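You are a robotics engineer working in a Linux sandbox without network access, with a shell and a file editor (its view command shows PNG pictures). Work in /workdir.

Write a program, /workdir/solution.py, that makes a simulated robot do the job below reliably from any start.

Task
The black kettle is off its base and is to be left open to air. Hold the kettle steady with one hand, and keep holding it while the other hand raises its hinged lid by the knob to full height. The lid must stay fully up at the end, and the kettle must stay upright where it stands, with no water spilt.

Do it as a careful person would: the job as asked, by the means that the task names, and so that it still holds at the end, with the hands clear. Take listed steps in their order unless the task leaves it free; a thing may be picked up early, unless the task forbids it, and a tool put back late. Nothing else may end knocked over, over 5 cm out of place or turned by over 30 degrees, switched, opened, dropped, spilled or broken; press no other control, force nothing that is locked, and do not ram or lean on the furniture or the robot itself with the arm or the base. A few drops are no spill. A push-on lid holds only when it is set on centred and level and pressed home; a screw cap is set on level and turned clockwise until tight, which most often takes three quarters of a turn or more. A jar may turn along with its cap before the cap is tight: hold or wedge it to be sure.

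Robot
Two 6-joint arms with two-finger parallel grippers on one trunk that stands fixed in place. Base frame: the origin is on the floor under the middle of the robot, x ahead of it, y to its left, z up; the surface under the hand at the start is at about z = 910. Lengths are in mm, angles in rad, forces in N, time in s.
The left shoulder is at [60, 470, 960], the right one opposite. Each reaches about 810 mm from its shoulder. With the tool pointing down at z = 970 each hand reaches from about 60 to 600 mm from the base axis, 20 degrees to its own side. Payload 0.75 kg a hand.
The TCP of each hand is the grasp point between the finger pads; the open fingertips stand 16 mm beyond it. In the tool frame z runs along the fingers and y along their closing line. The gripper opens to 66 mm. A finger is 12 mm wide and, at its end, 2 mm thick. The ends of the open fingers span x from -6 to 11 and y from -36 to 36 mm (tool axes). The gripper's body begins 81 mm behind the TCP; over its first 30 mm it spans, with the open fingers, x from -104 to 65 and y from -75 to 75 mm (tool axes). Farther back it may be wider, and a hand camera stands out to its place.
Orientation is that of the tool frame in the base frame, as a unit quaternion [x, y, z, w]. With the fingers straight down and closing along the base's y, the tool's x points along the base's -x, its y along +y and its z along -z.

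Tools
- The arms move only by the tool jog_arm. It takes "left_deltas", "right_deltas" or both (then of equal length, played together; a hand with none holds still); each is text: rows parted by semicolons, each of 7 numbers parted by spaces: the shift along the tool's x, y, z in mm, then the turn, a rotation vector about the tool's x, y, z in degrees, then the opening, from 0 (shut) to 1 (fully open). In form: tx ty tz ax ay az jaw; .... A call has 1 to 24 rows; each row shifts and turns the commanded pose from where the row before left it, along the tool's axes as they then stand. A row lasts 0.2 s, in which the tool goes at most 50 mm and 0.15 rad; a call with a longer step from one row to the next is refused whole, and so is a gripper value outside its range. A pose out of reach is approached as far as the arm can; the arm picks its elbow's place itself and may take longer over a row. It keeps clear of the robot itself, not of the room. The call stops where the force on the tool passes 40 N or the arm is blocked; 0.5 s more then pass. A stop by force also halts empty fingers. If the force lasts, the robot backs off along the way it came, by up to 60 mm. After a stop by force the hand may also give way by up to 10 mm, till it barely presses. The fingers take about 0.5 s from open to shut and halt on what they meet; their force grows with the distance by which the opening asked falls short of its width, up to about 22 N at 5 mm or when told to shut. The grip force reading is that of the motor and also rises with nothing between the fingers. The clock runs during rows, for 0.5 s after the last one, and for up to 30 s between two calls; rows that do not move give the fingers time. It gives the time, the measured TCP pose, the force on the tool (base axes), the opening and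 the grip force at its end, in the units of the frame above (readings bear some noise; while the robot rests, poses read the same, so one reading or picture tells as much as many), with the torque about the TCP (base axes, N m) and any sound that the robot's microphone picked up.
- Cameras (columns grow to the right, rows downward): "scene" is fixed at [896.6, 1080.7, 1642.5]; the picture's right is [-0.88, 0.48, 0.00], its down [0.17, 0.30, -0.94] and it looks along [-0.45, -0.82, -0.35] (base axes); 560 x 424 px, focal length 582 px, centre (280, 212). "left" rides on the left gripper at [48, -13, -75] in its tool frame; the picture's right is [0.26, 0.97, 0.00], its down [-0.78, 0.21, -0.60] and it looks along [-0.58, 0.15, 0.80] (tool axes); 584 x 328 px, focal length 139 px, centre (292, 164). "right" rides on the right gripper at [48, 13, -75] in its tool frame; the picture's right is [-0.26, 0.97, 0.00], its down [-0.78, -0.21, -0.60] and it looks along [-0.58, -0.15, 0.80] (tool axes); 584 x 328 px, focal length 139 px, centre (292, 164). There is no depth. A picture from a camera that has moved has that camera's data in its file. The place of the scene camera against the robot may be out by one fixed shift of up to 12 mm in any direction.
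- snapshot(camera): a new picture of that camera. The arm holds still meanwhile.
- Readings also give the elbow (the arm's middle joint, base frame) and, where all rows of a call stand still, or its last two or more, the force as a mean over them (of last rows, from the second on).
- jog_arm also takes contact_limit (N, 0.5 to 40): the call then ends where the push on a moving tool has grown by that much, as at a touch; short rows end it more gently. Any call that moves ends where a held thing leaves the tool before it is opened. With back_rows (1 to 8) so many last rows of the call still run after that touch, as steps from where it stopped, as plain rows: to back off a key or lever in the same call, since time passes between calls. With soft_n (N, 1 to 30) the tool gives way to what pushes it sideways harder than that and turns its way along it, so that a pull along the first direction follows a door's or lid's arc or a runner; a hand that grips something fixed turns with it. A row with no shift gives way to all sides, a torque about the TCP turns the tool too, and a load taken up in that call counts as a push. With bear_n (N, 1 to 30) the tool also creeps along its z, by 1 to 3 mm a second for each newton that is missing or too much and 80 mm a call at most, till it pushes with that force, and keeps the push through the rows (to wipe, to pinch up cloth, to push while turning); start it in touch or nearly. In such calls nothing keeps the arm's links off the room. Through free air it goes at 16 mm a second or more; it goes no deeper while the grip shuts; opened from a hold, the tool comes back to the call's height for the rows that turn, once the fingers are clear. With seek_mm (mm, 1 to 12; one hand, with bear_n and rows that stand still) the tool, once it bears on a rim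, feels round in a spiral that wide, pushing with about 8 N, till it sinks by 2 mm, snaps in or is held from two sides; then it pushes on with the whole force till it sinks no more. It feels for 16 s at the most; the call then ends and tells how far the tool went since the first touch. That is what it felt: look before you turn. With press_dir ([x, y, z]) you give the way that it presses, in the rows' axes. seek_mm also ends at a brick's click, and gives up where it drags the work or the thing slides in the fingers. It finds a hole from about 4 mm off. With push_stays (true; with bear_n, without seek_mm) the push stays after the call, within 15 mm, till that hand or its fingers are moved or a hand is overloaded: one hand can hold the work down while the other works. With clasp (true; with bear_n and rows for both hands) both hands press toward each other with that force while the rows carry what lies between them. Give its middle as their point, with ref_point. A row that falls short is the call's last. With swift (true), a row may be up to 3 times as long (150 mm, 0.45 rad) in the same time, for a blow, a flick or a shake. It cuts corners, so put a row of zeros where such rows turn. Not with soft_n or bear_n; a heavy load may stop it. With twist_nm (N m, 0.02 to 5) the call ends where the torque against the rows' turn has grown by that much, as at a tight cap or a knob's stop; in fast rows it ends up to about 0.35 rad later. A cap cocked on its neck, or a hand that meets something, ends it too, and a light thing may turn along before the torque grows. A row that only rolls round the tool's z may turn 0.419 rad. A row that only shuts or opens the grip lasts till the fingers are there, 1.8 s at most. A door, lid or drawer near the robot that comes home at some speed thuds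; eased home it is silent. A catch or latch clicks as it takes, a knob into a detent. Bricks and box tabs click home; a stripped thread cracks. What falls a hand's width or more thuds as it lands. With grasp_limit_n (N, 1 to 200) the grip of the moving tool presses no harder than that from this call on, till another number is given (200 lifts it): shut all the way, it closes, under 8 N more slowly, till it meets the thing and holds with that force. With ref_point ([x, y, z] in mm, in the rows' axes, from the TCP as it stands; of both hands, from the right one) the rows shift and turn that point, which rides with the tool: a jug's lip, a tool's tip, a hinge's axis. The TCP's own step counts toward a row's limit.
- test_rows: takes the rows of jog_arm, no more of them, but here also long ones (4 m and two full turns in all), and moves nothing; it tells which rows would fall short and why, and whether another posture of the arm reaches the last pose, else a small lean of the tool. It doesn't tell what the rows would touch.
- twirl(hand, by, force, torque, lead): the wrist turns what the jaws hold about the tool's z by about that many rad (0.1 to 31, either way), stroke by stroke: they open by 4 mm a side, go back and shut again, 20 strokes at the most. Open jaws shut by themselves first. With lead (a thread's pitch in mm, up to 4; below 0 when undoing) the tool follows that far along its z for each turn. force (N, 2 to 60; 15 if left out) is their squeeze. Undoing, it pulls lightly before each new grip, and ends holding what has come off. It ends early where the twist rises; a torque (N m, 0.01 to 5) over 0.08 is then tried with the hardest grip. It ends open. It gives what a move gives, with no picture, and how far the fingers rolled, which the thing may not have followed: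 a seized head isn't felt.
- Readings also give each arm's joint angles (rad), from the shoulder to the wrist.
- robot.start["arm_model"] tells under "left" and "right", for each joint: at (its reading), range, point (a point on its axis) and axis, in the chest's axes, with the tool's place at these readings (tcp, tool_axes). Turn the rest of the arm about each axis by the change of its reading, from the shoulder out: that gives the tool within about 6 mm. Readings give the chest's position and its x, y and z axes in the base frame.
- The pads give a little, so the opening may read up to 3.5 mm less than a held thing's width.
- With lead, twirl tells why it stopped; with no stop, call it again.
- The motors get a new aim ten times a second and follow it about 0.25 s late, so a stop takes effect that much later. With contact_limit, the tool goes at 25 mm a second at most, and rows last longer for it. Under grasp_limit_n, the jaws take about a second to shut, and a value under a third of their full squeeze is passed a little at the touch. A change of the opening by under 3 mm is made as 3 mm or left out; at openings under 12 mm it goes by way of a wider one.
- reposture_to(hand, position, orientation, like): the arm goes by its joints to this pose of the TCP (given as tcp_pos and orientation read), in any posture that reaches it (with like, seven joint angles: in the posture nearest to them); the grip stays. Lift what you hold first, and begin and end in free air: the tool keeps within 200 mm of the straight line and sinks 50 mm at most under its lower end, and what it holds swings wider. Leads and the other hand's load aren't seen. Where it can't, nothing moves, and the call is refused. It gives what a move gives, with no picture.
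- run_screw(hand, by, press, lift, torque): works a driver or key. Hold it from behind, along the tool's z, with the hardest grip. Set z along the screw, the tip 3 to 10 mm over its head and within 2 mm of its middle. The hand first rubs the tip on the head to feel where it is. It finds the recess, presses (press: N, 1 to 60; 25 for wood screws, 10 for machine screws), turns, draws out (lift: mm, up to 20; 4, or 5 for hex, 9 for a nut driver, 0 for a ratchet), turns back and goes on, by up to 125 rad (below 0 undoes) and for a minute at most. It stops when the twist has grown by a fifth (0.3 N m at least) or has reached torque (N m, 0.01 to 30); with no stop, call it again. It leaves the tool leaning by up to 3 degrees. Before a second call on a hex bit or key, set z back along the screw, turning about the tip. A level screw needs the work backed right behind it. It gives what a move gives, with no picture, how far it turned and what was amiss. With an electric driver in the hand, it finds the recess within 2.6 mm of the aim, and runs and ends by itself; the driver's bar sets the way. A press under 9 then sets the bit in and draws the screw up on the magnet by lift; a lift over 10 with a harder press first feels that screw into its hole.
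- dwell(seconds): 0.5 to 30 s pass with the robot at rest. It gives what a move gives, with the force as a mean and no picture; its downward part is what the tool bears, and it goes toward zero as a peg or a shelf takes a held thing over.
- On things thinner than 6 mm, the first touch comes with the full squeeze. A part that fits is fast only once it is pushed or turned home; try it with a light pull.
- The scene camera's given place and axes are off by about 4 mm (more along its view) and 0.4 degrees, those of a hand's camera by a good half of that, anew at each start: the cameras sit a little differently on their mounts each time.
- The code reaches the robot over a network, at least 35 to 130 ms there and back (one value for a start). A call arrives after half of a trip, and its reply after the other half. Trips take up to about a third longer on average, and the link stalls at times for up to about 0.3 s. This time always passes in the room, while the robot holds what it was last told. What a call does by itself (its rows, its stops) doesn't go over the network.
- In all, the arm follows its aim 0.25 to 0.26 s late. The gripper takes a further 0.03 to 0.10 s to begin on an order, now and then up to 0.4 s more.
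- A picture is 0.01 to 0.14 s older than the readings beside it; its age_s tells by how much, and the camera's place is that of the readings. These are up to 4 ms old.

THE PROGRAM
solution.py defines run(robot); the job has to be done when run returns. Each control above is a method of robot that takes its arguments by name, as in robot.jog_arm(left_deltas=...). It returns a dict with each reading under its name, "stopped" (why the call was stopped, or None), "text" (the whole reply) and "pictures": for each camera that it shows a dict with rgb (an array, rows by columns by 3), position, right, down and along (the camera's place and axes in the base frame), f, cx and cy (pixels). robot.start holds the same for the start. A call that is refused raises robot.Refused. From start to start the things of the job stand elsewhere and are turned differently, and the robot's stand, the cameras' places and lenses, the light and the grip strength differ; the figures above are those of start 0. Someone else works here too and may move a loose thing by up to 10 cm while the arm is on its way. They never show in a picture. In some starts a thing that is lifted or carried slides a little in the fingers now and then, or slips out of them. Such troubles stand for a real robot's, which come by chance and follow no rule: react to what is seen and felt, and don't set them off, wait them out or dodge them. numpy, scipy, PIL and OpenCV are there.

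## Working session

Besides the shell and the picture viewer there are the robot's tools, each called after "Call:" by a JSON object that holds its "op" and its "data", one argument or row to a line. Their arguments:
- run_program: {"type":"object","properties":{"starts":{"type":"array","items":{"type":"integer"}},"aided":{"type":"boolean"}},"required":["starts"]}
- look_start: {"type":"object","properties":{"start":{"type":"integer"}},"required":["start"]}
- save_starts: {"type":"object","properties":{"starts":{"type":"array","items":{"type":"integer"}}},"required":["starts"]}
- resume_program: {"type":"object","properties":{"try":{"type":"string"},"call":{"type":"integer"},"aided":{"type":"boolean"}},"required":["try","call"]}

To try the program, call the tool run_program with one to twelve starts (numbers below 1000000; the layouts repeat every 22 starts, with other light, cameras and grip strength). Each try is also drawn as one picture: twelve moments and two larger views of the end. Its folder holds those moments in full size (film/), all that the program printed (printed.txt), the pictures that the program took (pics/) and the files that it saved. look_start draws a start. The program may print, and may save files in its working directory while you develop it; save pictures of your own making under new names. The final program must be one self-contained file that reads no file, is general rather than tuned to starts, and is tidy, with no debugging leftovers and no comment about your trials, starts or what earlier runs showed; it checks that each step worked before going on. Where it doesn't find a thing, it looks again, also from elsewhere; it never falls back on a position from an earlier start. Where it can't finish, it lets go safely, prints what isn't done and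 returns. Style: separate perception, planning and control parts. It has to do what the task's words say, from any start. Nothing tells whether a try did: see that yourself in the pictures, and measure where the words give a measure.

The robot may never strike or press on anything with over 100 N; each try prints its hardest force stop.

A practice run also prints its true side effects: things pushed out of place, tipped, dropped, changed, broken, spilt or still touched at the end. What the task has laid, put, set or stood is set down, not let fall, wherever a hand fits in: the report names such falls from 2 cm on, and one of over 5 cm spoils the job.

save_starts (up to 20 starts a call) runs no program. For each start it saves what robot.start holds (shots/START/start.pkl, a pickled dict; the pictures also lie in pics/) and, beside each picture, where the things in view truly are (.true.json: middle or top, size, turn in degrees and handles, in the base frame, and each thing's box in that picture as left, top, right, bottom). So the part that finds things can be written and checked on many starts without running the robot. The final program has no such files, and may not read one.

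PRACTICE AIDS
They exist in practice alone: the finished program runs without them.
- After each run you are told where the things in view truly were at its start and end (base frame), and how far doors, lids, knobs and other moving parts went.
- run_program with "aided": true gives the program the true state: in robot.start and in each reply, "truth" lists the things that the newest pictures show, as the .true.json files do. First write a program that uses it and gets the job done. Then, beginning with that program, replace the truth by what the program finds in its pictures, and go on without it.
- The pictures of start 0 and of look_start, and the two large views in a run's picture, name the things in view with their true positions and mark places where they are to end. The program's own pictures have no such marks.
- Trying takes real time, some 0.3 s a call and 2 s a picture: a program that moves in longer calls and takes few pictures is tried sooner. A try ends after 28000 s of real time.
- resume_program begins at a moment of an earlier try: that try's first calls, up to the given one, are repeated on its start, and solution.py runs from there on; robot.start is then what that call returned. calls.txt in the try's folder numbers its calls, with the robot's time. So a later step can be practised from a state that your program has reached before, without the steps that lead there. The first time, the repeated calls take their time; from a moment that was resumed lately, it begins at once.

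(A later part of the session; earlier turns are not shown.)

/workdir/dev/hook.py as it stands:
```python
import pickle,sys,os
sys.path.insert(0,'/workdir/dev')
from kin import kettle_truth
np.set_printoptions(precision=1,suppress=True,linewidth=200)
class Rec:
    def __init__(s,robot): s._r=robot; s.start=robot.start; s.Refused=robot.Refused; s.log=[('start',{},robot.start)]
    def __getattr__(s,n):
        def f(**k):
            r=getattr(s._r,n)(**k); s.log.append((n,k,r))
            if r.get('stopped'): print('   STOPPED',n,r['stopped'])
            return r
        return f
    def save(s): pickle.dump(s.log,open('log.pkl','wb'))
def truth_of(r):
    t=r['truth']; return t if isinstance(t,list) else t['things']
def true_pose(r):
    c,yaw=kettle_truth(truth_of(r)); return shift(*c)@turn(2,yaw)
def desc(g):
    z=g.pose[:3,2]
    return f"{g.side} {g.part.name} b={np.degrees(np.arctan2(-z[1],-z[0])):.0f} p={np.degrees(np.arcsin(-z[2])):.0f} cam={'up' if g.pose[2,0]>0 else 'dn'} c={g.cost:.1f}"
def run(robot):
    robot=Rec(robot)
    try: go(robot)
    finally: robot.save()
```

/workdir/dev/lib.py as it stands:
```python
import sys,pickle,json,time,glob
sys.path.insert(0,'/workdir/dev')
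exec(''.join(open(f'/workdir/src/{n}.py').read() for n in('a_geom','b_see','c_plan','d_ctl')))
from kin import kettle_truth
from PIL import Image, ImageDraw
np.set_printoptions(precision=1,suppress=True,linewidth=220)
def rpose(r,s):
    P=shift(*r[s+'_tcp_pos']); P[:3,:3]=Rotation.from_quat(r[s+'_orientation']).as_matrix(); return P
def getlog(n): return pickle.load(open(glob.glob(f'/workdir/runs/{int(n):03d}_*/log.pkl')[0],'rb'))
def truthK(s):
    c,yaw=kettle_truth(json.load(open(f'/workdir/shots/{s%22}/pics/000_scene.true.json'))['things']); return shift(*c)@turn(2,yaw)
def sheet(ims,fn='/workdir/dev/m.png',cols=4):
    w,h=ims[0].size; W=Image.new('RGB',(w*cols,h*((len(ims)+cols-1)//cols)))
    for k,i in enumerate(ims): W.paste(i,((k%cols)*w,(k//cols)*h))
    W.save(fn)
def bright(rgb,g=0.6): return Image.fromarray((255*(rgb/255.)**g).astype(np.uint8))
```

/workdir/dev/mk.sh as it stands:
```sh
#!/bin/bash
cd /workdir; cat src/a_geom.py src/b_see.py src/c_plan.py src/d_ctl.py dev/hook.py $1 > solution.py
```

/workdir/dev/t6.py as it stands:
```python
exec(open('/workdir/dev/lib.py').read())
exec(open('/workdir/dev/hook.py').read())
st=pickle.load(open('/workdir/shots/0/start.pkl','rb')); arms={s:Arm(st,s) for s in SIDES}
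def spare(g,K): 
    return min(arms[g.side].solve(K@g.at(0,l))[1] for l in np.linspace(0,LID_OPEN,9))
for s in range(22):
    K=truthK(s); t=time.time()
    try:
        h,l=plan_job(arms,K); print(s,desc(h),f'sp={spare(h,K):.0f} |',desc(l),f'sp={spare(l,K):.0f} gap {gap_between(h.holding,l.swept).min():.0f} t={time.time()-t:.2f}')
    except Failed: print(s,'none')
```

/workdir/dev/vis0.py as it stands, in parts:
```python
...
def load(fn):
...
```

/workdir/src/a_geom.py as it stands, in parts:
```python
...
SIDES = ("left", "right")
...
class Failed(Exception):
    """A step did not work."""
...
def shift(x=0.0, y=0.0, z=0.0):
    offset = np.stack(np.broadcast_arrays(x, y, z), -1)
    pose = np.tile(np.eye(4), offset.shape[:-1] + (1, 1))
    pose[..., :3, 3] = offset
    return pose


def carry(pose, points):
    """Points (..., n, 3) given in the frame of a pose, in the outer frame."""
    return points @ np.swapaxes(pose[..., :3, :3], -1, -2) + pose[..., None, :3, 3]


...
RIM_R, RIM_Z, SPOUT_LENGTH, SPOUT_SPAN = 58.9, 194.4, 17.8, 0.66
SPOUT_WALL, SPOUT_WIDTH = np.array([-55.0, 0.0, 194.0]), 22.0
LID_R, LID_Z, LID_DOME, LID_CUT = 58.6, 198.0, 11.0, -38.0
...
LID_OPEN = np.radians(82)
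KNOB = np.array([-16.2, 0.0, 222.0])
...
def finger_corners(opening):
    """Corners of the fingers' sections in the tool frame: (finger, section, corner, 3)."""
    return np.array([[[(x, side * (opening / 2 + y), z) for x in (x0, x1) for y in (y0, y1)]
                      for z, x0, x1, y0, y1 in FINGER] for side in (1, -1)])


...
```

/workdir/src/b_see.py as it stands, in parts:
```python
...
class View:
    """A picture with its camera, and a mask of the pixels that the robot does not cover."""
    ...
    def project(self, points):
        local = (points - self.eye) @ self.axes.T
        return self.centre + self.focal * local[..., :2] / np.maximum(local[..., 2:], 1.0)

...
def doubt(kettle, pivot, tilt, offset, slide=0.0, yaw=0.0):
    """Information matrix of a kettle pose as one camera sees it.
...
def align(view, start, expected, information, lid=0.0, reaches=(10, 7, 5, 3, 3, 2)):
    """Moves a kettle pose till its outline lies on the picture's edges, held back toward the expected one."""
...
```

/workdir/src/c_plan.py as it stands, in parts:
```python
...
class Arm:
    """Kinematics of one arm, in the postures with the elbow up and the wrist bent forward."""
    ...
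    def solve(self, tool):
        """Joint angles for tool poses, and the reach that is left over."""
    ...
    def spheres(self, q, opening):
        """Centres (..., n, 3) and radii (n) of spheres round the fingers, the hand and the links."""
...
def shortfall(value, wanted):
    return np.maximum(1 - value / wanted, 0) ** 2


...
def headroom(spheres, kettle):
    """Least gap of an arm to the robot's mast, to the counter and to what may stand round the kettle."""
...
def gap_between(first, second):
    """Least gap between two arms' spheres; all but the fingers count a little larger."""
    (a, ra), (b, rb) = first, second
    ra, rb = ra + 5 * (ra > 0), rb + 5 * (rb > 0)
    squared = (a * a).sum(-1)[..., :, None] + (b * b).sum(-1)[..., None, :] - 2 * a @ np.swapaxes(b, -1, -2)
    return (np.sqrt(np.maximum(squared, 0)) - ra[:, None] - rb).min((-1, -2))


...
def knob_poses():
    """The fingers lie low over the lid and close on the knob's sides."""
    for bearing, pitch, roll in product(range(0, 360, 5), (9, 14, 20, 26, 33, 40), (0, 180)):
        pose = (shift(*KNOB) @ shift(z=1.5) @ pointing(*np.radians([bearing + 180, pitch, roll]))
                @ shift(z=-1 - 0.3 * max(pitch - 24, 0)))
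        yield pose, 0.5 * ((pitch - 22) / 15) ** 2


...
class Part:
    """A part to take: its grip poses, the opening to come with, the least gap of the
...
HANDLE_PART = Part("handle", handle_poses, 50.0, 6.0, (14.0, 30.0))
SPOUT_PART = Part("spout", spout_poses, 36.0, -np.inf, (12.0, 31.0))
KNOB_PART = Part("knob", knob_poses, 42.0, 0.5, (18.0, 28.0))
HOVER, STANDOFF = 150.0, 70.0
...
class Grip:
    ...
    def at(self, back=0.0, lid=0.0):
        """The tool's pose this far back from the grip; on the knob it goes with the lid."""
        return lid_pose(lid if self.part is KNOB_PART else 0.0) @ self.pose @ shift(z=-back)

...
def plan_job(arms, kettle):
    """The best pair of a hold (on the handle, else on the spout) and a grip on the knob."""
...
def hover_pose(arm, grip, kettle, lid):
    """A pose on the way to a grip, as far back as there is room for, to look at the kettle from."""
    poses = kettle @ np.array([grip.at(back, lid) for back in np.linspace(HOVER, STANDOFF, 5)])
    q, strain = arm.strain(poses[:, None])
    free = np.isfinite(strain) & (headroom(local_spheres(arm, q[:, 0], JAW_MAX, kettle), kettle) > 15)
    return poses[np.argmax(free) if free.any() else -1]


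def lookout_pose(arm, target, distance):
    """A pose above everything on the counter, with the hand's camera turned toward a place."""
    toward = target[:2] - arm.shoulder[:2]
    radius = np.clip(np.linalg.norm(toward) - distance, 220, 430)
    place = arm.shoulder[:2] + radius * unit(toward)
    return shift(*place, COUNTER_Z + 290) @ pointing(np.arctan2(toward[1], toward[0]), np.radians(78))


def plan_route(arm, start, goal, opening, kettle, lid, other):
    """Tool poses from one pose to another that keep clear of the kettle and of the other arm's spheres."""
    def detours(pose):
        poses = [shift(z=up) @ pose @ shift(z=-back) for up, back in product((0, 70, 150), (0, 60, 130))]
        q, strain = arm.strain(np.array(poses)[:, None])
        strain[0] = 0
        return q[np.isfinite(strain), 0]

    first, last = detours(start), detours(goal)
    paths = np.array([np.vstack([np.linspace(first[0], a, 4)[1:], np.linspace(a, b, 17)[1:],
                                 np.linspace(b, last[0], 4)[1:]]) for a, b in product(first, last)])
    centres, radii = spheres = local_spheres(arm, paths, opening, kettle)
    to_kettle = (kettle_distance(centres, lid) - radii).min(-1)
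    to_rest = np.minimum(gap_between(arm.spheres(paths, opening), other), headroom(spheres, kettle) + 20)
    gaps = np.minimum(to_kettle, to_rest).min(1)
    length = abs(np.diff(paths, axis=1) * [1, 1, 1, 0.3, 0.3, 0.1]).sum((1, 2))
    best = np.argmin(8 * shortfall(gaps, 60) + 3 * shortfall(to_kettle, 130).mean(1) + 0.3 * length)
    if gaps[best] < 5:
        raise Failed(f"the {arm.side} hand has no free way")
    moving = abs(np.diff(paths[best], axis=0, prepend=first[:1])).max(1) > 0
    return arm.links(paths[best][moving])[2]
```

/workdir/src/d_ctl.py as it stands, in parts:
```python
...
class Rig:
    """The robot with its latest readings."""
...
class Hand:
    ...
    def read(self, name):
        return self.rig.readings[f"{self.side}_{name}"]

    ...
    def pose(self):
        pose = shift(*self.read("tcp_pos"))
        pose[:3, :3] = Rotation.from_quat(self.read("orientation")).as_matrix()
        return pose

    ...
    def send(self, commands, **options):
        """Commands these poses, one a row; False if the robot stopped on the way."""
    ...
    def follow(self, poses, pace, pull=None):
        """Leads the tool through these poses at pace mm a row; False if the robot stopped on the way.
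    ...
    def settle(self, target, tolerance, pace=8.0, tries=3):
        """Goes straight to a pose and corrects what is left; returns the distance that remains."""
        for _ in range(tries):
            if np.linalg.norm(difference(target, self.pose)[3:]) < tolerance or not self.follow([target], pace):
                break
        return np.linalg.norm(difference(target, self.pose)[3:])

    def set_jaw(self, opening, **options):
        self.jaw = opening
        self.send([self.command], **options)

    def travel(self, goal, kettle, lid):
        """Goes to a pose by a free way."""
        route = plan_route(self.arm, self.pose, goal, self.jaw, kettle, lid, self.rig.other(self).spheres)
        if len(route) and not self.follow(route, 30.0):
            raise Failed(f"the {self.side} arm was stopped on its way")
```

```bash
cd /workdir; python - <<'EOF'
p='/workdir/src/c_plan.py'; s=open(p).read()
old=s[s.index("    to_rest = np.minimum("):s.index("    moving = abs(")]
new='''    gaps = np.stack([to_kettle, gap_between(arm.spheres(paths, opening), other),
                     headroom(spheres, kettle) + 15]).min(-1)
    length = abs(np.diff(paths, axis=1) * [1, 1, 1, 0.3, 0.3, 0.1]).sum((1, 2))
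    best = np.argmin(8 * shortfall(gaps, 70).sum(0) + 3 * shortfall(to_kettle, 130).mean(1) + 0.3 * length)
    if gaps[:, best].min() < 5:
        raise Failed(f"the {arm.side} hand has no free way")
'''
s=s.replace(old,new); open(p,'w').write(s)
EOF
python dev/t7.py | cut -c1-140; bash dev/mk.sh dev/exp6.py
```

```text
0 spout back150 n16 k135 o302 h170 | back150 n16 k99 o119 h170 | n19 k70 o173 h92 | n19 k74 o258 h168 t=1.0
1 spout back150 n19 k134 o274 h150 | back150 n19 k86 o117 h161 | n19 k51 o142 h89 | n19 k74 o239 h151 t=0.4
2 spout back150 n16 k134 o264 h157 | back150 n19 k90 o67 h160 | n19 k59 o156 h167 | n19 k96 o266 h153 t=0.6
3 handle back150 n19 k125 o282 h92 | back150 n16 k96 o207 h149 | n19 k73 o121 h168 | n19 k72 o273 h134 t=0.5
4 handle back150 n16 k91 o295 h92 | back150 n16 k93 o166 h165 | n19 k67 o108 h152 | n19 k66 o283 h133 t=0.4
5 handle back150 n19 k78 o262 h25 | back150 n19 k87 o145 h121 | n22 k12 o102 h79 | n19 k58 o290 h57 t=0.4
6 handle back150 n19 k97 o135 h51 | back150 n19 k93 o101 h149 | n19 k55 o111 h137 | n19 k94 o151 h59 t=0.4
7 spout back150 n16 k133 o306 h166 | back150 n19 k83 o108 h119 | n19 k52 o156 h100 | n19 k95 o228 h164 t=0.3
8 handle back150 n16 k90 o135 h92 | back150 n22 k86 o86 h113 | n19 k48 o68 h46 | n19 k93 o138 h105 t=0.5
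9 spout back150 n16 k137 o185 h165 | back150 n19 k93 o111 h128 | n22 k67 o123 h39 | n19 k82 o217 h155 t=0.6
10 spout back150 n16 k135 o207 h169 | back150 n16 k92 o83 h149 | n19 k67 o95 h38 | n19 k74 o178 h166 t=0.8
11 spout back150 n16 k129 o200 h168 | back150 n19 k92 o123 h130 | n19 k45 o68 h90 | n19 k74 o181 h166 t=0.8
12 handle back110 n19 k90 o291 h29 | back150 n19 k88 o149 h165 | n19 k62 o107 h145 | n19 k80 o270 h80 t=0.4
13 handle back150 n16 k98 o276 h19 | back150 n19 k94 o174 h169 | n19 k61 o82 h113 | n19 k71 o307 h115 t=0.4
14 handle back150 n19 k128 o136 h92 | back150 n19 k85 o81 h92 | n19 k47 o84 h27 | n19 k72 o132 h133 t=0.4
15 spout back150 n16 k135 o167 h164 | back150 n19 k92 o111 h130 | n19 k45 o66 h95 | n19 k74 o179 h161 t=0.9
16 spout back150 n16 k135 o207 h169 | back150 n19 k92 o123 h170 | n19 k67 o142 h73 | n19 k74 o232 h167 t=1.1
17 handle back150 n16 k99 o282 h37 | back150 n19 k87 o153 h156 | n19 k60 o94 h131 | n19 k69 o288 h109 t=0.7
18 handle back110 n19 k90 o272 h29 | back150 n19 k93 o167 h165 | n22 k32 o71 h103 | n19 k73 o288 h109 t=0.4
19 spout back150 n16 k134 o215 h169 | back150 n19 k92 o123 h130 | n19 k44 o83 h79 | n19 k74 o196 h168 t=1.1
20 spout back150 n16 k133 o248 h165 | back150 n19 k92 o129 h164 | n19 k67 o155 h47 | n19 k81 o242 h156 t=0.7
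21 spout back150 n16 k135 o194 h165 | back150 n19 k92 o121 h170 | n19 k67 o151 h90 | n19 k96 o244 h162 t=0.9
(array([-0.9, -0.1,  1.3,  0. ,  1.8, -0. ]), np.float64(85.64977345862269))
```

Call:
{"op": "run_program", "data": {
  "starts": [19,7],
  "aided": true
}}

```text
start 19: the program ran to its end; ended at 102 s after 73 calls; force stops 0; side effects: none; picture: runs/012_start19/film.png
truly, at the start (base frame, mm): kettle middle [458.0, -13.0, 1008.0], turned 30.0 degrees; kettle lid middle [434.0, -27.0, 1109.0], turned to -0.0 degrees (shut 0.0, open 82.0); sugar canister lid middle [550.0, -510.0, 1065.0], turned -90.0 degrees; sugar canister middle [550.0, -510.0, 990.0], turned -90.0 degrees; green dish middle [450.0, -294.0, 933.0], turned -90.0 degrees; plastic packer middle [610.0, -650.0, 912.0], turned -80.0 degrees
truly, at the end (base frame, mm): kettle middle [458.0, -13.0, 1008.0], turned 31.0 degrees; kettle lid middle [476.0, -1.0, 1166.0], turned to 81.9 degrees (shut 0.0, open 82.0); green dish middle [450.0, -294.0, 933.0], turned -90.0 degrees; sugar canister lid middle [550.0, -510.0, 1065.0], turned -90.0 degrees; kettle switch middle [527.0, -83.0, 932.0], turned to 0.0 degrees (shut 0.0, open 14.0)
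truly, parts that move: kettle lid turns from 0 (shut) to 82 (open) degrees: -0 at the start, -0 to 82 on the way, 81.9 at the end; kettle switch turns from 0 (shut) to 14 (open) degrees: -0 at the start, -0 to -0 on the way, 0 at the end
right spout b=-180 p=48 cam=dn c=1.0 | left knob b=60 p=20 cam=up c=0.1
hover update [-0.8  2.4 -5.8] [  2.9 -11.   -9.4]
right spout b=-180 p=48 cam=dn c=1.0
70.0 left 1.0 update [ 0.4 -0.   0.4] [0.4 1.2 2.9] sag [-10.  -14.   -0.1  13.6  -7.6  -8.1] [0.1, 1.8, 6.4]
25 left 2.7 update [ 0.5 -0.2  0.3] [-0.1  0.4  1.7] sag [-10.  -18.3   2.   11.  -12.3 -12.2] [-1.0, 1.4, 7.0]
0 left 1.0 update [ 0.2  0.2 -0.5] [-0.2  0.5  0.7] sag [-10.  -18.8   1.2  12.8 -16.2 -12.9] [-1.8, -0.5, 4.3]
err [-0.9 -1.3  0.8]
closed 17.7 21.8 [-0.5  3.6  0.6] (-0.0, ([458.0, -13.0, 1008.0], 30.0, 0))
hover update [ 1.6 -2.5 -1.3] [-2.2 -2.1 -7.2]
left knob b=60 p=20 cam=up c=0.1
70.0 left 2.9 update [-0.9 -0.7 -0. ] [-0.5  0.7  3.6] sag [ -0.8 -16.7  -0.6  -9.4  -8.1  -1.9] [1.6, -0.4, 6.0]
25 left 1.7 update [-0.5 -0.4  0. ] [ 0.8 -0.3  0.4] sag [  3.1 -15.6  -5.5 -13.    2.4   9.1] [-11.5, 12.2, -4.0]
0 left 1.2 update [-0.3 -0.1 -0.2] [-0.4  1.   0.9] sag [  0.7 -20.8  -1.9 -10.1  -4.3   4.3] [17.5, -14.5, 3.6]
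err [0.3 0.4 0.8]
closed 21.4 22.4 [-0.2 -1.2 -0.9] (0.1, ([457.0, -13.0, 1008.0], 30.0, 0))
6 ang 0.4 r 77.8 v -1.1 w 21.2 F [-9.6 21.9 -3.2] 17.9 (0.2, ([458.0, -13.0, 1008.0], 30.0, 0))
15 ang 8.9 r 77.6 v -2.1 w 20.7 F [-10.5  21.1  -9.4] 17.9 
25 ang 20.7 r 77.0 v -2.3 w 20.7 F [-11.2  14.4  -7. ] 17.9 
35 ang 31.0 r 76.1 v -3.2 w 20.7 F [-3.4 -0.8 -1. ] 17.9 
45 ang 41.6 r 75.4 v -2.8 w 20.7 F [-7.9  7.4 -0.3] 17.9 (39.8, ([458.0, -13.0, 1008.0], 30.0, 0))
55 ang 51.9 r 75.0 v -2.4 w 20.7 F [-5.1  1.2  3.2] 17.9 
65 ang 62.4 r 74.4 v -2.7 w 20.5 F [-2.9 -1.1  4.3] 17.9 
74 ang 72.1 r 74.1 v -2.6 w 20.5 F [-1.3 -3.6  4. ] 17.9 
80 ang 78.3 r 73.7 v -2.9 w 20.5 F [-2.8  0.7  4. ] 17.9 (74.8, ([458.0, -13.0, 1008.0], 30.0, 0))
84 ang 82.5 r 74.0 v -3.2 w 20.5 F [-1.5 -0.3  3.3] 17.9 
88 ang 86.2 r 73.8 v -2.9 w 20.5 F [-1.6 -3.8  5.7] 17.9 (82.0, ([458.0, -13.0, 1008.0], 30.0, 0))
back (82.0, ([458.0, -13.0, 1008.0], 30.0, 0))

start 7: the program ran to its end; ended at 70 s after 54 calls; force stops 0; side effects: none; picture: runs/012_start7/film.png
truly, at the start (base frame, mm): kettle middle [483.0, -140.0, 1008.0], turned 34.0 degrees; kettle lid middle [460.0, -155.0, 1109.0], turned to -0.0 degrees (shut 0.0, open 82.0); sugar canister lid middle [600.0, -510.0, 1065.0], turned -90.0 degrees; green dish middle [500.0, -363.0, 933.0], turned -90.0 degrees; sugar canister middle [600.0, -510.0, 990.0], turned -90.0 degrees; kettle switch middle [557.0, -207.0, 932.0], turned to -0.0 degrees (shut 0.0, open 14.0)
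truly, at the end (base frame, mm): kettle middle [483.0, -140.0, 1008.0], turned 34.0 degrees; kettle lid middle [459.0, -155.0, 1109.0], turned to -0.0 degrees (shut 0.0, open 82.0); green dish middle [500.0, -363.0, 933.0], turned -90.0 degrees; sugar canister lid middle [600.0, -510.0, 1065.0], turned -90.0 degrees; kettle switch middle [556.0, -207.0, 932.0], turned to 0.0 degrees (shut 0.0, open 14.0)
truly, parts that move: kettle lid turns from 0 (shut) to 82 (open) degrees: -0 at the start, -0 to -0 on the way, -0 at the end; kettle switch turns from 0 (shut) to 14 (open) degrees: -0 at the start, -0 to -0 on the way, 0 at the end
right spout b=-180 p=48 cam=dn c=1.0 | left knob b=75 p=9 cam=up c=4.9
hover update [ 0.6 -2.2  0.6] [0.8 2.9 8.5]
right spout b=-180 p=48 cam=dn c=1.0
70.0 left 2.2 update [-0.2  0.2  0.4] [-3.   0.6 -1.2] sag [-10.   -3.5  -5.6  17.9  -8.2 -17.8] [-0.4, 1.5, 8.3]
25 left 1.8 update [-0.4  0.1  0.3] [-1.5 -0.6  0.3] sag [ -6.5  -8.3  -3.2  12.4  -5.1 -10.7] [0.4, 2.1, 8.2]
0 left 1.7 update [-0.2 -0.1  0.8] [-0.5 -0.3 -0.5] sag [ -3.2  -6.1  -6.3  14.4  -1.8 -12. ] [-2.5, -0.3, 10.5]
err [-1.7  0.7 -0.1]
closed 17.1 23.9 [-0.5  0.7  0.8] (-0.0, ([483.0, -140.0, 1008.0], 33.0, 0))
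hover update [-0.3  3.2 -1. ] [-6.6 -1.  -0.5]
left knob b=75 p=9 cam=up c=4.7
70.0 left 0.7 update [ 0.1 -0.3  0.2] [-0.   1.   1.7] sag [  0.7 -30.   11.8 -23.1  -4.9  15.5] [15.8, -17.9, 0.5]
25 left 3.9 update [-0.6  0.1  0.3] [ 0.5 -0.2  0.9] sag [  2.8 -23.   -6.7 -25.    2.3  14.1] [-15.7, 17.7, -2.0]
0 left 1.7 update [-0.5 -0.5 -0. ] [ 0.3 -0.6  0. ] sag [  3.8 -28.7   1.7 -25.   -2.9  23. ] [-19.0, 20.5, -3.4]
err [-1.3  0.8  0.4]
closed 20.7 23.8 [ 1.  -1.4 -0.1] (-0.0, ([483.0, -140.0, 1008.0], 33.0, 0))
6 ang 1.6 r 77.9 v -1.7 w 18.9 F [-4.3 16.3 -2.4] 16.9 (0.0, ([483.0, -140.0, 1008.0], 33.0, 0))
   STOPPED jog_arm stopped in row 4 (left hand): the held thing left the tool; the commanded pose is now the measured one
15 ang 7.6 r 78.3 v -1.7 w 0.0 F [-2.2 13.8 -3. ] 16.9 
back (-0.0, ([483.0, -140.0, 1008.0], 34.0, 0))
```

```bash
cd /workdir; cat >> dev/lib.py <<'EOF'
def getlog(n,start=None):
    return pickle.load(open(glob.glob(f'/workdir/runs/{int(n):03d}_start{"*" if start is None else start}/log.pkl')[0],'rb'))
def shots(log):
    last=log[0][2]
    for i,(n,k,r) in enumerate(log):
        if n=='snapshot': yield i,k['camera'],r.get('tag'),r,last
        elif 'left_tcp_pos' in r: last=r
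EOF
python - <<'EOF'
exec(open('/workdir/dev/lib.py').read())
ims=[]
for st in (19,7):
    log=getlog(12,st)
    for i,cam,tag,r,last in shots(log):
        if (cam=='left' and tag in('b25','b0','closed')):
            p=r['pictures'][cam]; v=View(p); im=bright(p['rgb'],0.5).crop((212,110,372,230)).resize((640,480),Image.LANCZOS); d=ImageDraw.Draw(im)
            P=rpose(last,cam)
            for f in finger_corners(last[cam+'_gripper_width']):
                for c in (0,2):
                    px=(v.project(carry(P,f[:4,c]))+0.5-[212,110])*4
                    d.line([tuple(u) for u in px],fill='red' if c else 'yellow')
            u=(v.project(P[None,:3,3])[0]+0.5-[212,110])*4; d.ellipse([u[0]-2,u[1]-2,u[0]+2,u[1]+2],fill='lime')
            d.text((3,3),f'{st} {tag}',fill='red'); ims.append(im)
sheet(ims,cols=3)
EOF
```

```text
(no output)
```

View /workdir/dev/m.png

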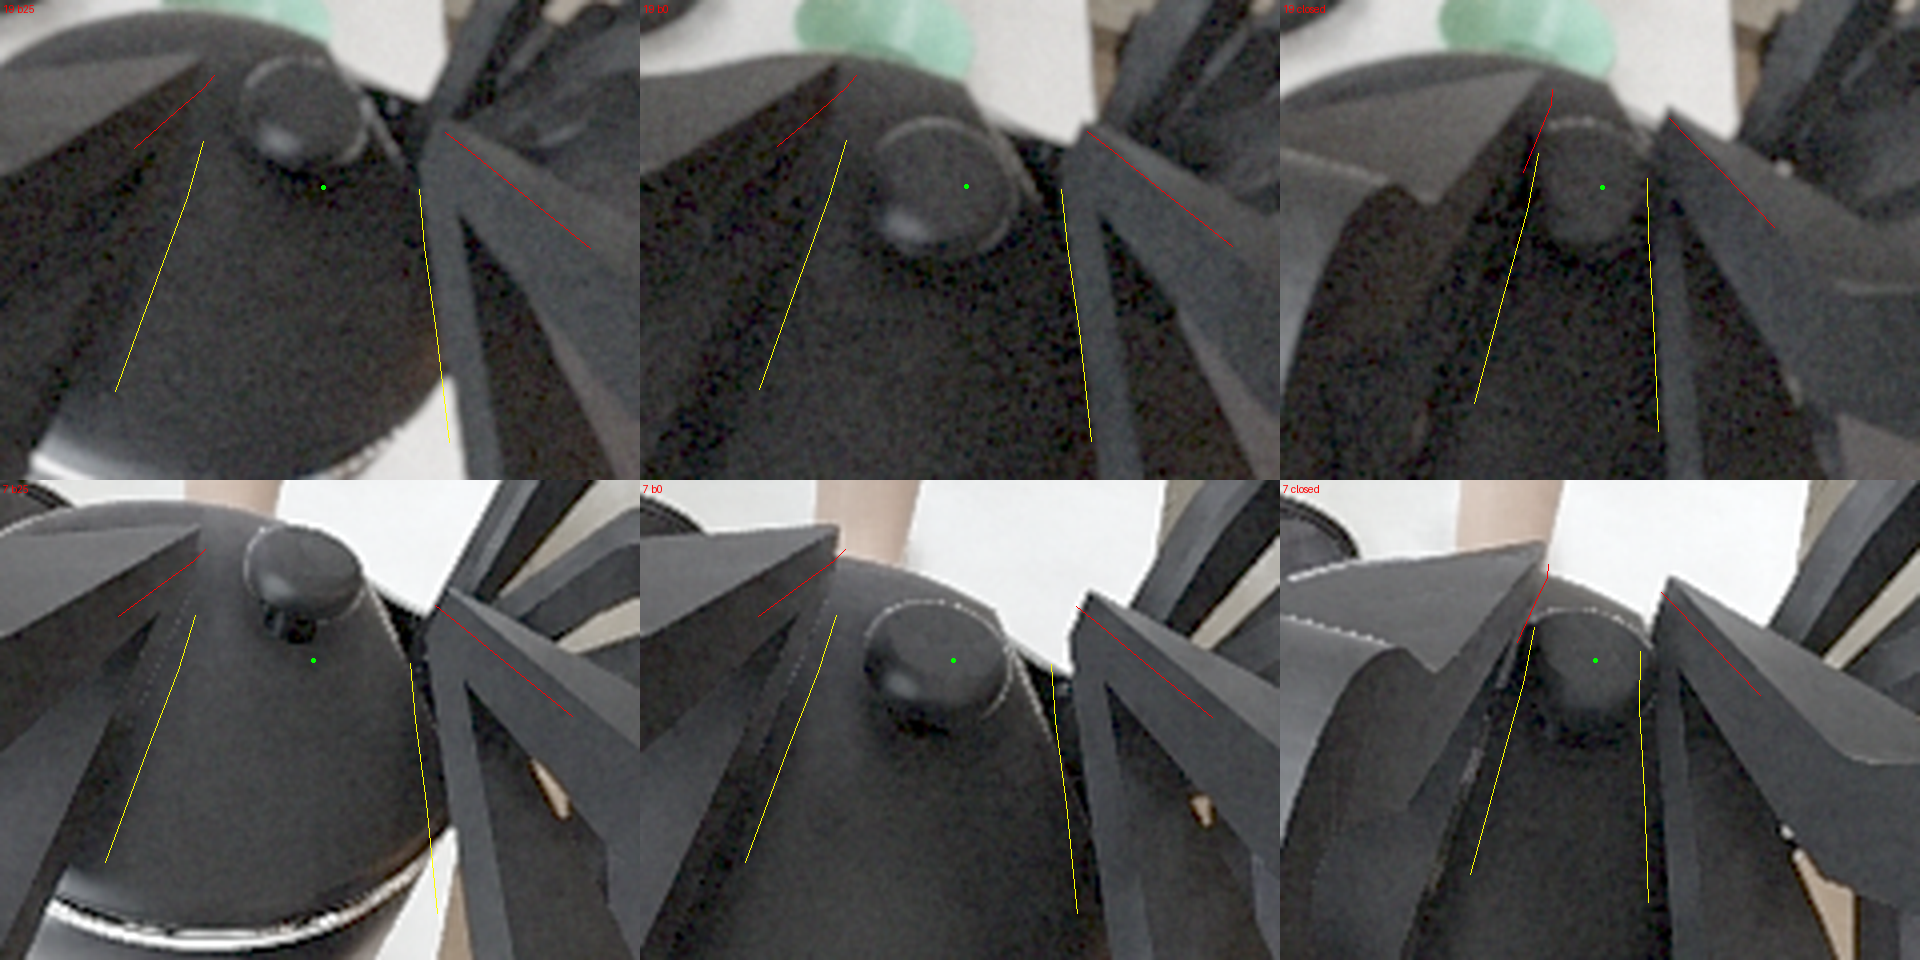

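```bash
cd /workdir; cat > dev/exp7.py <<'EOF'
def go(robot):
    rig=Rig(robot); K=true_pose(robot.start)
    def look(cam,tag):
        v=rig.look(cam); robot.log[-1][2]['tag']=tag; return v
    hold,g=plan_job(rig.arms,K); print(desc(g))
    h=rig.hands[g.side]
    h.travel(hover_pose(h.arm,g,K,0),K,0)
    v=look(g.side,'hover')
    E=align(v,K,K,doubt(K,h.pose[:3,3],3.5,4),reaches=(16,16,14,10,7,5,3,3,2))
    h.travel(E@g.at(STANDOFF),E,0)
    for back in (STANDOFF,25,0):
        if back==25: h.set_jaw(g.part.opening)
        left=h.settle(E@g.at(back),3 if back else 2,tries=1 if back else 3)
        v=look(g.side,f'b{back:.0f}')
        E=align(v,E,E,doubt(E,h.pose[:3,3],1.5,3 if back==STANDOFF else 2),reaches=(10,7,5,3,2) if back==STANDOFF else (7,5,3,2))
    off=lambda: (np.linalg.inv(E)@h.pose)[:3,3]-KNOB
    h.settle(E@shift(z=9)@g.at(0),1.5)
    for dz in (5,2.5,0,-2.5,-5,-7.5,-10,-14):
        h.follow([E@shift(z=dz)@g.at(0)],3,pull=np.zeros(3)); a=off()
        h.set_jaw(0); h.send([h.command]*2); w=h.width; b=off()
        if dz in(0,-14): look(g.side,f'closed{dz}')
        h.set_jaw(g.part.opening)
        print(dz,'open',a,'closed',b,'w',w)
    h.follow([E@g.at(STANDOFF)],10)
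EOF
bash dev/mk.sh dev/exp7.py
```

```text
(no output)
```

Call:
{"op": "run_program", "data": {
  "starts": [7,19,13,4],
  "aided": true
}}

```text
start 7: the program ran to its end; ended at 56 s after 48 calls; force stops 0; side effects: none; picture: runs/013_start7/film.png
truly, at the start (base frame, mm): kettle middle [483.0, -140.0, 1008.0], turned 34.0 degrees; kettle lid middle [460.0, -155.0, 1109.0], turned to -0.0 degrees (shut 0.0, open 82.0); sugar canister lid middle [600.0, -510.0, 1065.0], turned -90.0 degrees; green dish middle [500.0, -363.0, 933.0], turned -90.0 degrees; sugar canister middle [600.0, -510.0, 990.0], turned -90.0 degrees; kettle switch middle [557.0, -207.0, 932.0], turned to -0.0 degrees (shut 0.0, open 14.0)
truly, at the end (base frame, mm): kettle middle [486.0, -140.0, 1008.0], turned 36.0 degrees; kettle lid middle [463.0, -156.0, 1109.0], turned to -0.0 degrees (shut 0.0, open 82.0); kettle switch middle [562.0, -204.0, 932.0], turned to 0.0 degrees (shut 0.0, open 14.0); sugar canister lid middle [600.0, -510.0, 1065.0], turned -90.0 degrees; green dish middle [500.0, -363.0, 933.0], turned -90.0 degrees; sugar canister middle [600.0, -510.0, 990.0], turned -90.0 degrees
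truly, parts that move: kettle lid turns from 0 (shut) to 82 (open) degrees: -0 at the start, -0 to -0 on the way, -0 at the end; kettle switch turns from 0 (shut) to 14 (open) degrees: -0 at the start, -0 to -0 on the way, 0 at the end
left knob b=75 p=9 cam=up c=4.9
5 open [0.8 1.4 8.5] closed [0.7 1.5 9.2] w 0.0
2.5 open [1.7 1.4 7.1] closed [1.8 1.  5.8] w 0.0
0 open [2.7 0.6 1.1] closed [1.  0.4 1.1] w 20.2
-2.5 open [ 0.4  0.6 -0.5] closed [ 0.9  0.4 -0.3] w 21.1
-5 open [ 0.8  0.8 -0.3] closed [0.9 0.8 0.1] w 20.8
-7.5 open [ 0.4  1.1 -4. ] closed [ 0.9  1.1 -4.3] w 22.9
-10 open [ 1.5  1.  -7.6] closed [ 1.4  1.2 -6.6] w 22.9
-14 open [ 1.3  1.2 -7.8] closed [ 3.8  1.5 -6.7] w 22.9

start 19: the program ran to its end; ended at 56 s after 48 calls; force stops 0; side effects: none; picture: runs/013_start19/film.png
truly, at the start (base frame, mm): kettle middle [458.0, -13.0, 1008.0], turned 30.0 degrees; kettle lid middle [434.0, -27.0, 1109.0], turned to -0.0 degrees (shut 0.0, open 82.0); sugar canister lid middle [550.0, -510.0, 1065.0], turned -90.0 degrees; sugar canister middle [550.0, -510.0, 990.0], turned -90.0 degrees; green dish middle [450.0, -294.0, 933.0], turned -90.0 degrees; plastic packer middle [610.0, -650.0, 912.0], turned -80.0 degrees
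truly, at the end (base frame, mm): kettle middle [457.0, -15.0, 1008.0], turned 30.0 degrees; kettle lid middle [432.0, -28.0, 1109.0], turned to -0.0 degrees (shut 0.0, open 82.0); sugar canister lid middle [550.0, -510.0, 1065.0], turned -90.0 degrees; kettle switch middle [526.0, -87.0, 932.0], turned to 0.0 degrees (shut 0.0, open 14.0); sugar canister middle [550.0, -510.0, 990.0], turned -90.0 degrees; green dish middle [450.0, -294.0, 933.0], turned -90.0 degrees; plastic packer middle [610.0, -650.0, 912.0], turned -80.0 degrees
truly, parts that move: kettle lid turns from 0 (shut) to 82 (open) degrees: -0 at the start, -0 to 0.1 on the way, -0 at the end; kettle switch turns from 0 (shut) to 14 (open) degrees: -0 at the start, -0 to -0 on the way, 0 at the end
left knob b=60 p=20 cam=up c=0.1
5 open [-1.7  1.6  7.1] closed [-0.2  1.7  7.9] w 18.4
2.5 open [-1.   1.7  5.4] closed [0.  0.9 4.7] w 20.0
0 open [-0.3  1.4 -0.7] closed [-0.1  1.3 -1.1] w 21.6
-2.5 open [-1.4  1.6 -5.3] closed [-0.8  1.8 -5.5] w 20.7
-5 open [-0.2  0.9 -0.9] closed [-0.7  0.8 -0.5] w 21.6
-7.5 open [-0.8  1.7 -6.7] closed [-0.6  1.4 -7.4] w 20.7
-10 open [ 0.1  0.6 -8.8] closed [-0.6  0.3 -8.6] w 20.2
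-14 open [ -0.8   1.4 -10.3] closed [-0.7  2.1 -9.4] w 20.7

start 13: the program ran to its end; ended at 62 s after 47 calls; force stops 0; side effects: none; picture: runs/013_start13/film.png
truly, at the start (base frame, mm): kettle middle [400.0, -61.0, 1008.0], turned 113.0 degrees; kettle lid middle [410.0, -87.0, 1109.0], turned to -0.0 degrees (shut 0.0, open 82.0); sugar canister lid middle [550.0, -510.0, 1065.0], turned -90.0 degrees; green dish middle [450.0, -347.0, 933.0], turned -90.0 degrees; sugar canister middle [550.0, -510.0, 990.0], turned -90.0 degrees; plastic packer middle [610.0, -650.0, 912.0], turned -80.0 degrees
truly, at the end (base frame, mm): kettle middle [401.0, -64.0, 1008.0], turned 113.0 degrees; kettle lid middle [412.0, -90.0, 1109.0], turned to -0.0 degrees (shut 0.0, open 82.0); kettle switch middle [481.0, -4.0, 932.0], turned to 0.0 degrees (shut 0.0, open 14.0); green dish middle [450.0, -347.0, 933.0], turned -90.0 degrees
truly, parts that move: kettle lid turns from 0 (shut) to 82 (open) degrees: -0 at the start, -0 to -0 on the way, -0 at the end; kettle switch turns from 0 (shut) to 14 (open) degrees: -0 at the start, -0 to -0 on the way, 0 at the end
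right knob b=75 p=20 cam=up c=0.0
5 open [-0.1  1.4  5.5] closed [1.4 1.5 5.4] w 20.7
2.5 open [0.7 0.5 3.5] closed [1.1 0.3 3.5] w 20.4
0 open [ 0.5  1.1 -0. ] closed [ 0.9  1.2 -0.8] w 20.1
-2.5 open [ 0.4  1.1 -2.4] closed [ 0.7  1.  -3.1] w 19.8
-5 open [ 0.1  0.9 -3.5] closed [ 0.9  0.9 -3.6] w 19.8
-7.5 open [-0.2  1.4 -6.2] closed [ 0.1  1.2 -5.9] w 19.8
-10 open [ 0.1  1.1 -7. ] closed [-0.5  0.6 -6.2] w 20.1
-14 open [-0.6  0.5 -7.2] closed [-1.2  0.7 -6.3] w 21.0

start 4: the program ran to its end; ended at 59 s after 49 calls; force stops 0; side effects: none; picture: runs/013_start4/film.png
truly, at the start (base frame, mm): kettle middle [452.0, 74.0, 1008.0], turned 147.0 degrees; kettle lid middle [475.0, 58.0, 1109.0], turned to -0.0 degrees (shut 0.0, open 82.0); sugar canister lid middle [600.0, -460.0, 1065.0], turned -90.0 degrees; sugar canister middle [600.0, -460.0, 990.0], turned -90.0 degrees; green dish middle [500.0, -154.0, 933.0], turned -90.0 degrees
truly, at the end (base frame, mm): kettle middle [453.0, 74.0, 1008.0], turned 148.0 degrees; kettle lid middle [476.0, 59.0, 1109.0], turned to -0.0 degrees (shut 0.0, open 82.0); green dish middle [500.0, -154.0, 933.0], turned -90.0 degrees
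truly, parts that move: kettle lid turns from 0 (shut) to 82 (open) degrees: -0 at the start, -0 to -0 on the way, -0 at the end
right knob b=65 p=20 cam=up c=0.1
5 open [ 1.5 -0.   9.8] closed [-1.   0.3  7.7] w 20.2
2.5 open [-0.2  0.   6.9] closed [-1.5  0.3  7.5] w 20.2
0 open [-1.4  0.5  4.5] closed [-1.3  0.6  4.4] w 21.9
-2.5 open [-0.7  0.2  3.2] closed [-1.3  0.3  3. ] w 22.6
-5 open [-0.1 -0.2 -7.7] closed [-1.5  0.2 -7. ] w 20.8
-7.5 open [ 0.5 -0.  -6.3] closed [-1.5  0.5 -5.7] w 21.3
-10 open [ 0.4  0.1 -5.7] closed [-1.4  0.7 -5.7] w 21.6
-14 open [ 1.   0.4 -8.2] closed [-1.3  0.6 -7. ] w 21.8
```

```bash
cd /workdir; python - <<'EOF'
p='/workdir/src/c_plan.py'; s=open(p).read()
s=s.replace("shift(*KNOB) @ shift(z=1.5) @","shift(*KNOB) @ shift(z=-4.5) @")
s=s.replace('Part("knob", knob_poses, 42.0, 0.5, (18.0, 28.0))','Part("knob", knob_poses, 42.0, -6.0, (17.0, 28.0))')
s=s.replace('Part("spout", spout_poses, 36.0, -np.inf, (12.0, 31.0))','Part("spout", spout_poses, 34.0, -np.inf, (12.0, 28.0))')
s=s.replace("@ shift(z=-1 - 0.3 * max(pitch - 24, 0))","@ shift(z=-2 - 0.3 * max(pitch - 24, 0))")
open(p,'w').write(s)
p='/workdir/src/a_geom.py'; s=open(p).read()
s=s.replace("194.0]), 22.0","194.0]), 20.0"); open(p,'w').write(s)
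EOF
python dev/t6.py; python - <<'EOF'
exec(open('/workdir/dev/lib.py').read())
np.set_printoptions(precision=2)
st=pickle.load(open('/workdir/shots/0/start.pkl','rb')); arms={s:Arm(st,s) for s in SIDES}
for s in (5,18,11):
    K=truthK(s); h,l=plan_job(arms,K); A=arms[l.side]
    print(s,A.solve(K@l.at(70,LID_OPEN))[0],A.solve(lookout_pose(A,K[:3,3],300))[0],A.solve(K@l.at(70))[0])
EOF
```

```text
0 left spout b=-180 p=48 cam=dn c=1.0 sp=110 | right knob b=-60 p=26 cam=up c=0.6 sp=86 gap 9 t=0.71
1 right spout b=-180 p=48 cam=dn c=1.0 sp=59 | left knob b=65 p=14 cam=up c=0.9 sp=42 gap 8 t=0.37
2 left spout b=-167 p=39 cam=dn c=1.6 sp=41 | right knob b=-85 p=14 cam=up c=0.2 sp=78 gap 7 t=0.54
3 right handle b=-0 p=10 cam=dn c=0.0 sp=291 | left knob b=-115 p=20 cam=up c=0.0 sp=62 gap 73 t=0.32
4 left handle b=-30 p=10 cam=dn c=0.1 sp=310 | right knob b=65 p=20 cam=up c=0.1 sp=55 gap 48 t=0.29
5 right handle b=-100 p=10 cam=dn c=1.1 sp=53 | left knob b=70 p=14 cam=up c=0.3 sp=61 gap 45 t=0.20
6 left handle b=-50 p=10 cam=up c=0.2 sp=65 | right knob b=65 p=20 cam=up c=0.0 sp=145 gap 52 t=0.30
7 right spout b=-167 p=39 cam=dn c=1.4 sp=212 | left knob b=75 p=9 cam=up c=4.3 sp=17 gap 7 t=0.26
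8 right handle b=40 p=10 cam=dn c=0.1 sp=71 | left knob b=-65 p=20 cam=up c=0.2 sp=42 gap 51 t=0.32
9 right spout b=-155 p=37 cam=dn c=1.7 sp=48 | left knob b=65 p=20 cam=up c=0.0 sp=59 gap 11 t=0.40
10 right spout b=-165 p=47 cam=dn c=1.1 sp=98 | left knob b=65 p=20 cam=up c=0.0 sp=49 gap 10 t=0.66
11 right spout b=-165 p=47 cam=up c=1.1 sp=129 | left knob b=65 p=26 cam=up c=0.0 sp=51 gap 10 t=0.67
12 left handle b=-10 p=10 cam=dn c=0.0 sp=215 | right knob b=75 p=14 cam=up c=0.2 sp=54 gap 44 t=0.23
13 left handle b=-10 p=10 cam=dn c=0.0 sp=232 | right knob b=75 p=20 cam=up c=0.0 sp=111 gap 54 t=0.28
14 right handle b=30 p=10 cam=dn c=0.1 sp=92 | left knob b=-60 p=14 cam=up c=0.7 sp=39 gap 41 t=0.29
15 right spout b=-165 p=47 cam=up c=1.1 sp=96 | left knob b=65 p=26 cam=up c=0.0 sp=59 gap 10 t=0.69
16 right spout b=-180 p=48 cam=dn c=1.0 sp=102 | left knob b=60 p=20 cam=up c=0.2 sp=135 gap 10 t=0.71
17 right handle b=-0 p=10 cam=dn c=0.0 sp=271 | left knob b=-70 p=14 cam=up c=0.3 sp=44 gap 46 t=0.50
18 left handle b=-10 p=10 cam=dn c=0.0 sp=213 | right knob b=70 p=20 cam=up c=0.0 sp=112 gap 48 t=0.27
19 right spout b=-165 p=47 cam=up c=1.1 sp=127 | left knob b=65 p=26 cam=up c=0.0 sp=58 gap 10 t=0.69
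20 left spout b=-180 p=40 cam=dn c=1.2 sp=53 | right knob b=-60 p=26 cam=up c=0.2 sp=103 gap 11 t=0.58
21 right spout b=-180 p=48 cam=dn c=1.0 sp=64 | left knob b=60 p=26 cam=up c=0.3 sp=126 gap 9 t=0.75
5 [-0.35  0.6   1.2  -1.87  1.59 -2.67] [-0.89 -0.41  1.51 -0.    1.83  0.  ] [-0.4   0.31  1.38 -1.33  1.48 -1.47]
18 [ 1.47  0.42  1.49 -1.82  1.69 -2.57] [ 0.84 -0.48  1.56  0.    1.85 -0.  ] [ 1.37  0.04  1.66 -1.24  1.41 -1.5 ]
11 [-0.45  0.57  1.28 -1.97  1.38 -2.45] [-0.95 -0.2   1.33 -0.    1.81  0.  ] [-0.64  0.26  1.27 -1.02  1.06 -1.9 ]
```

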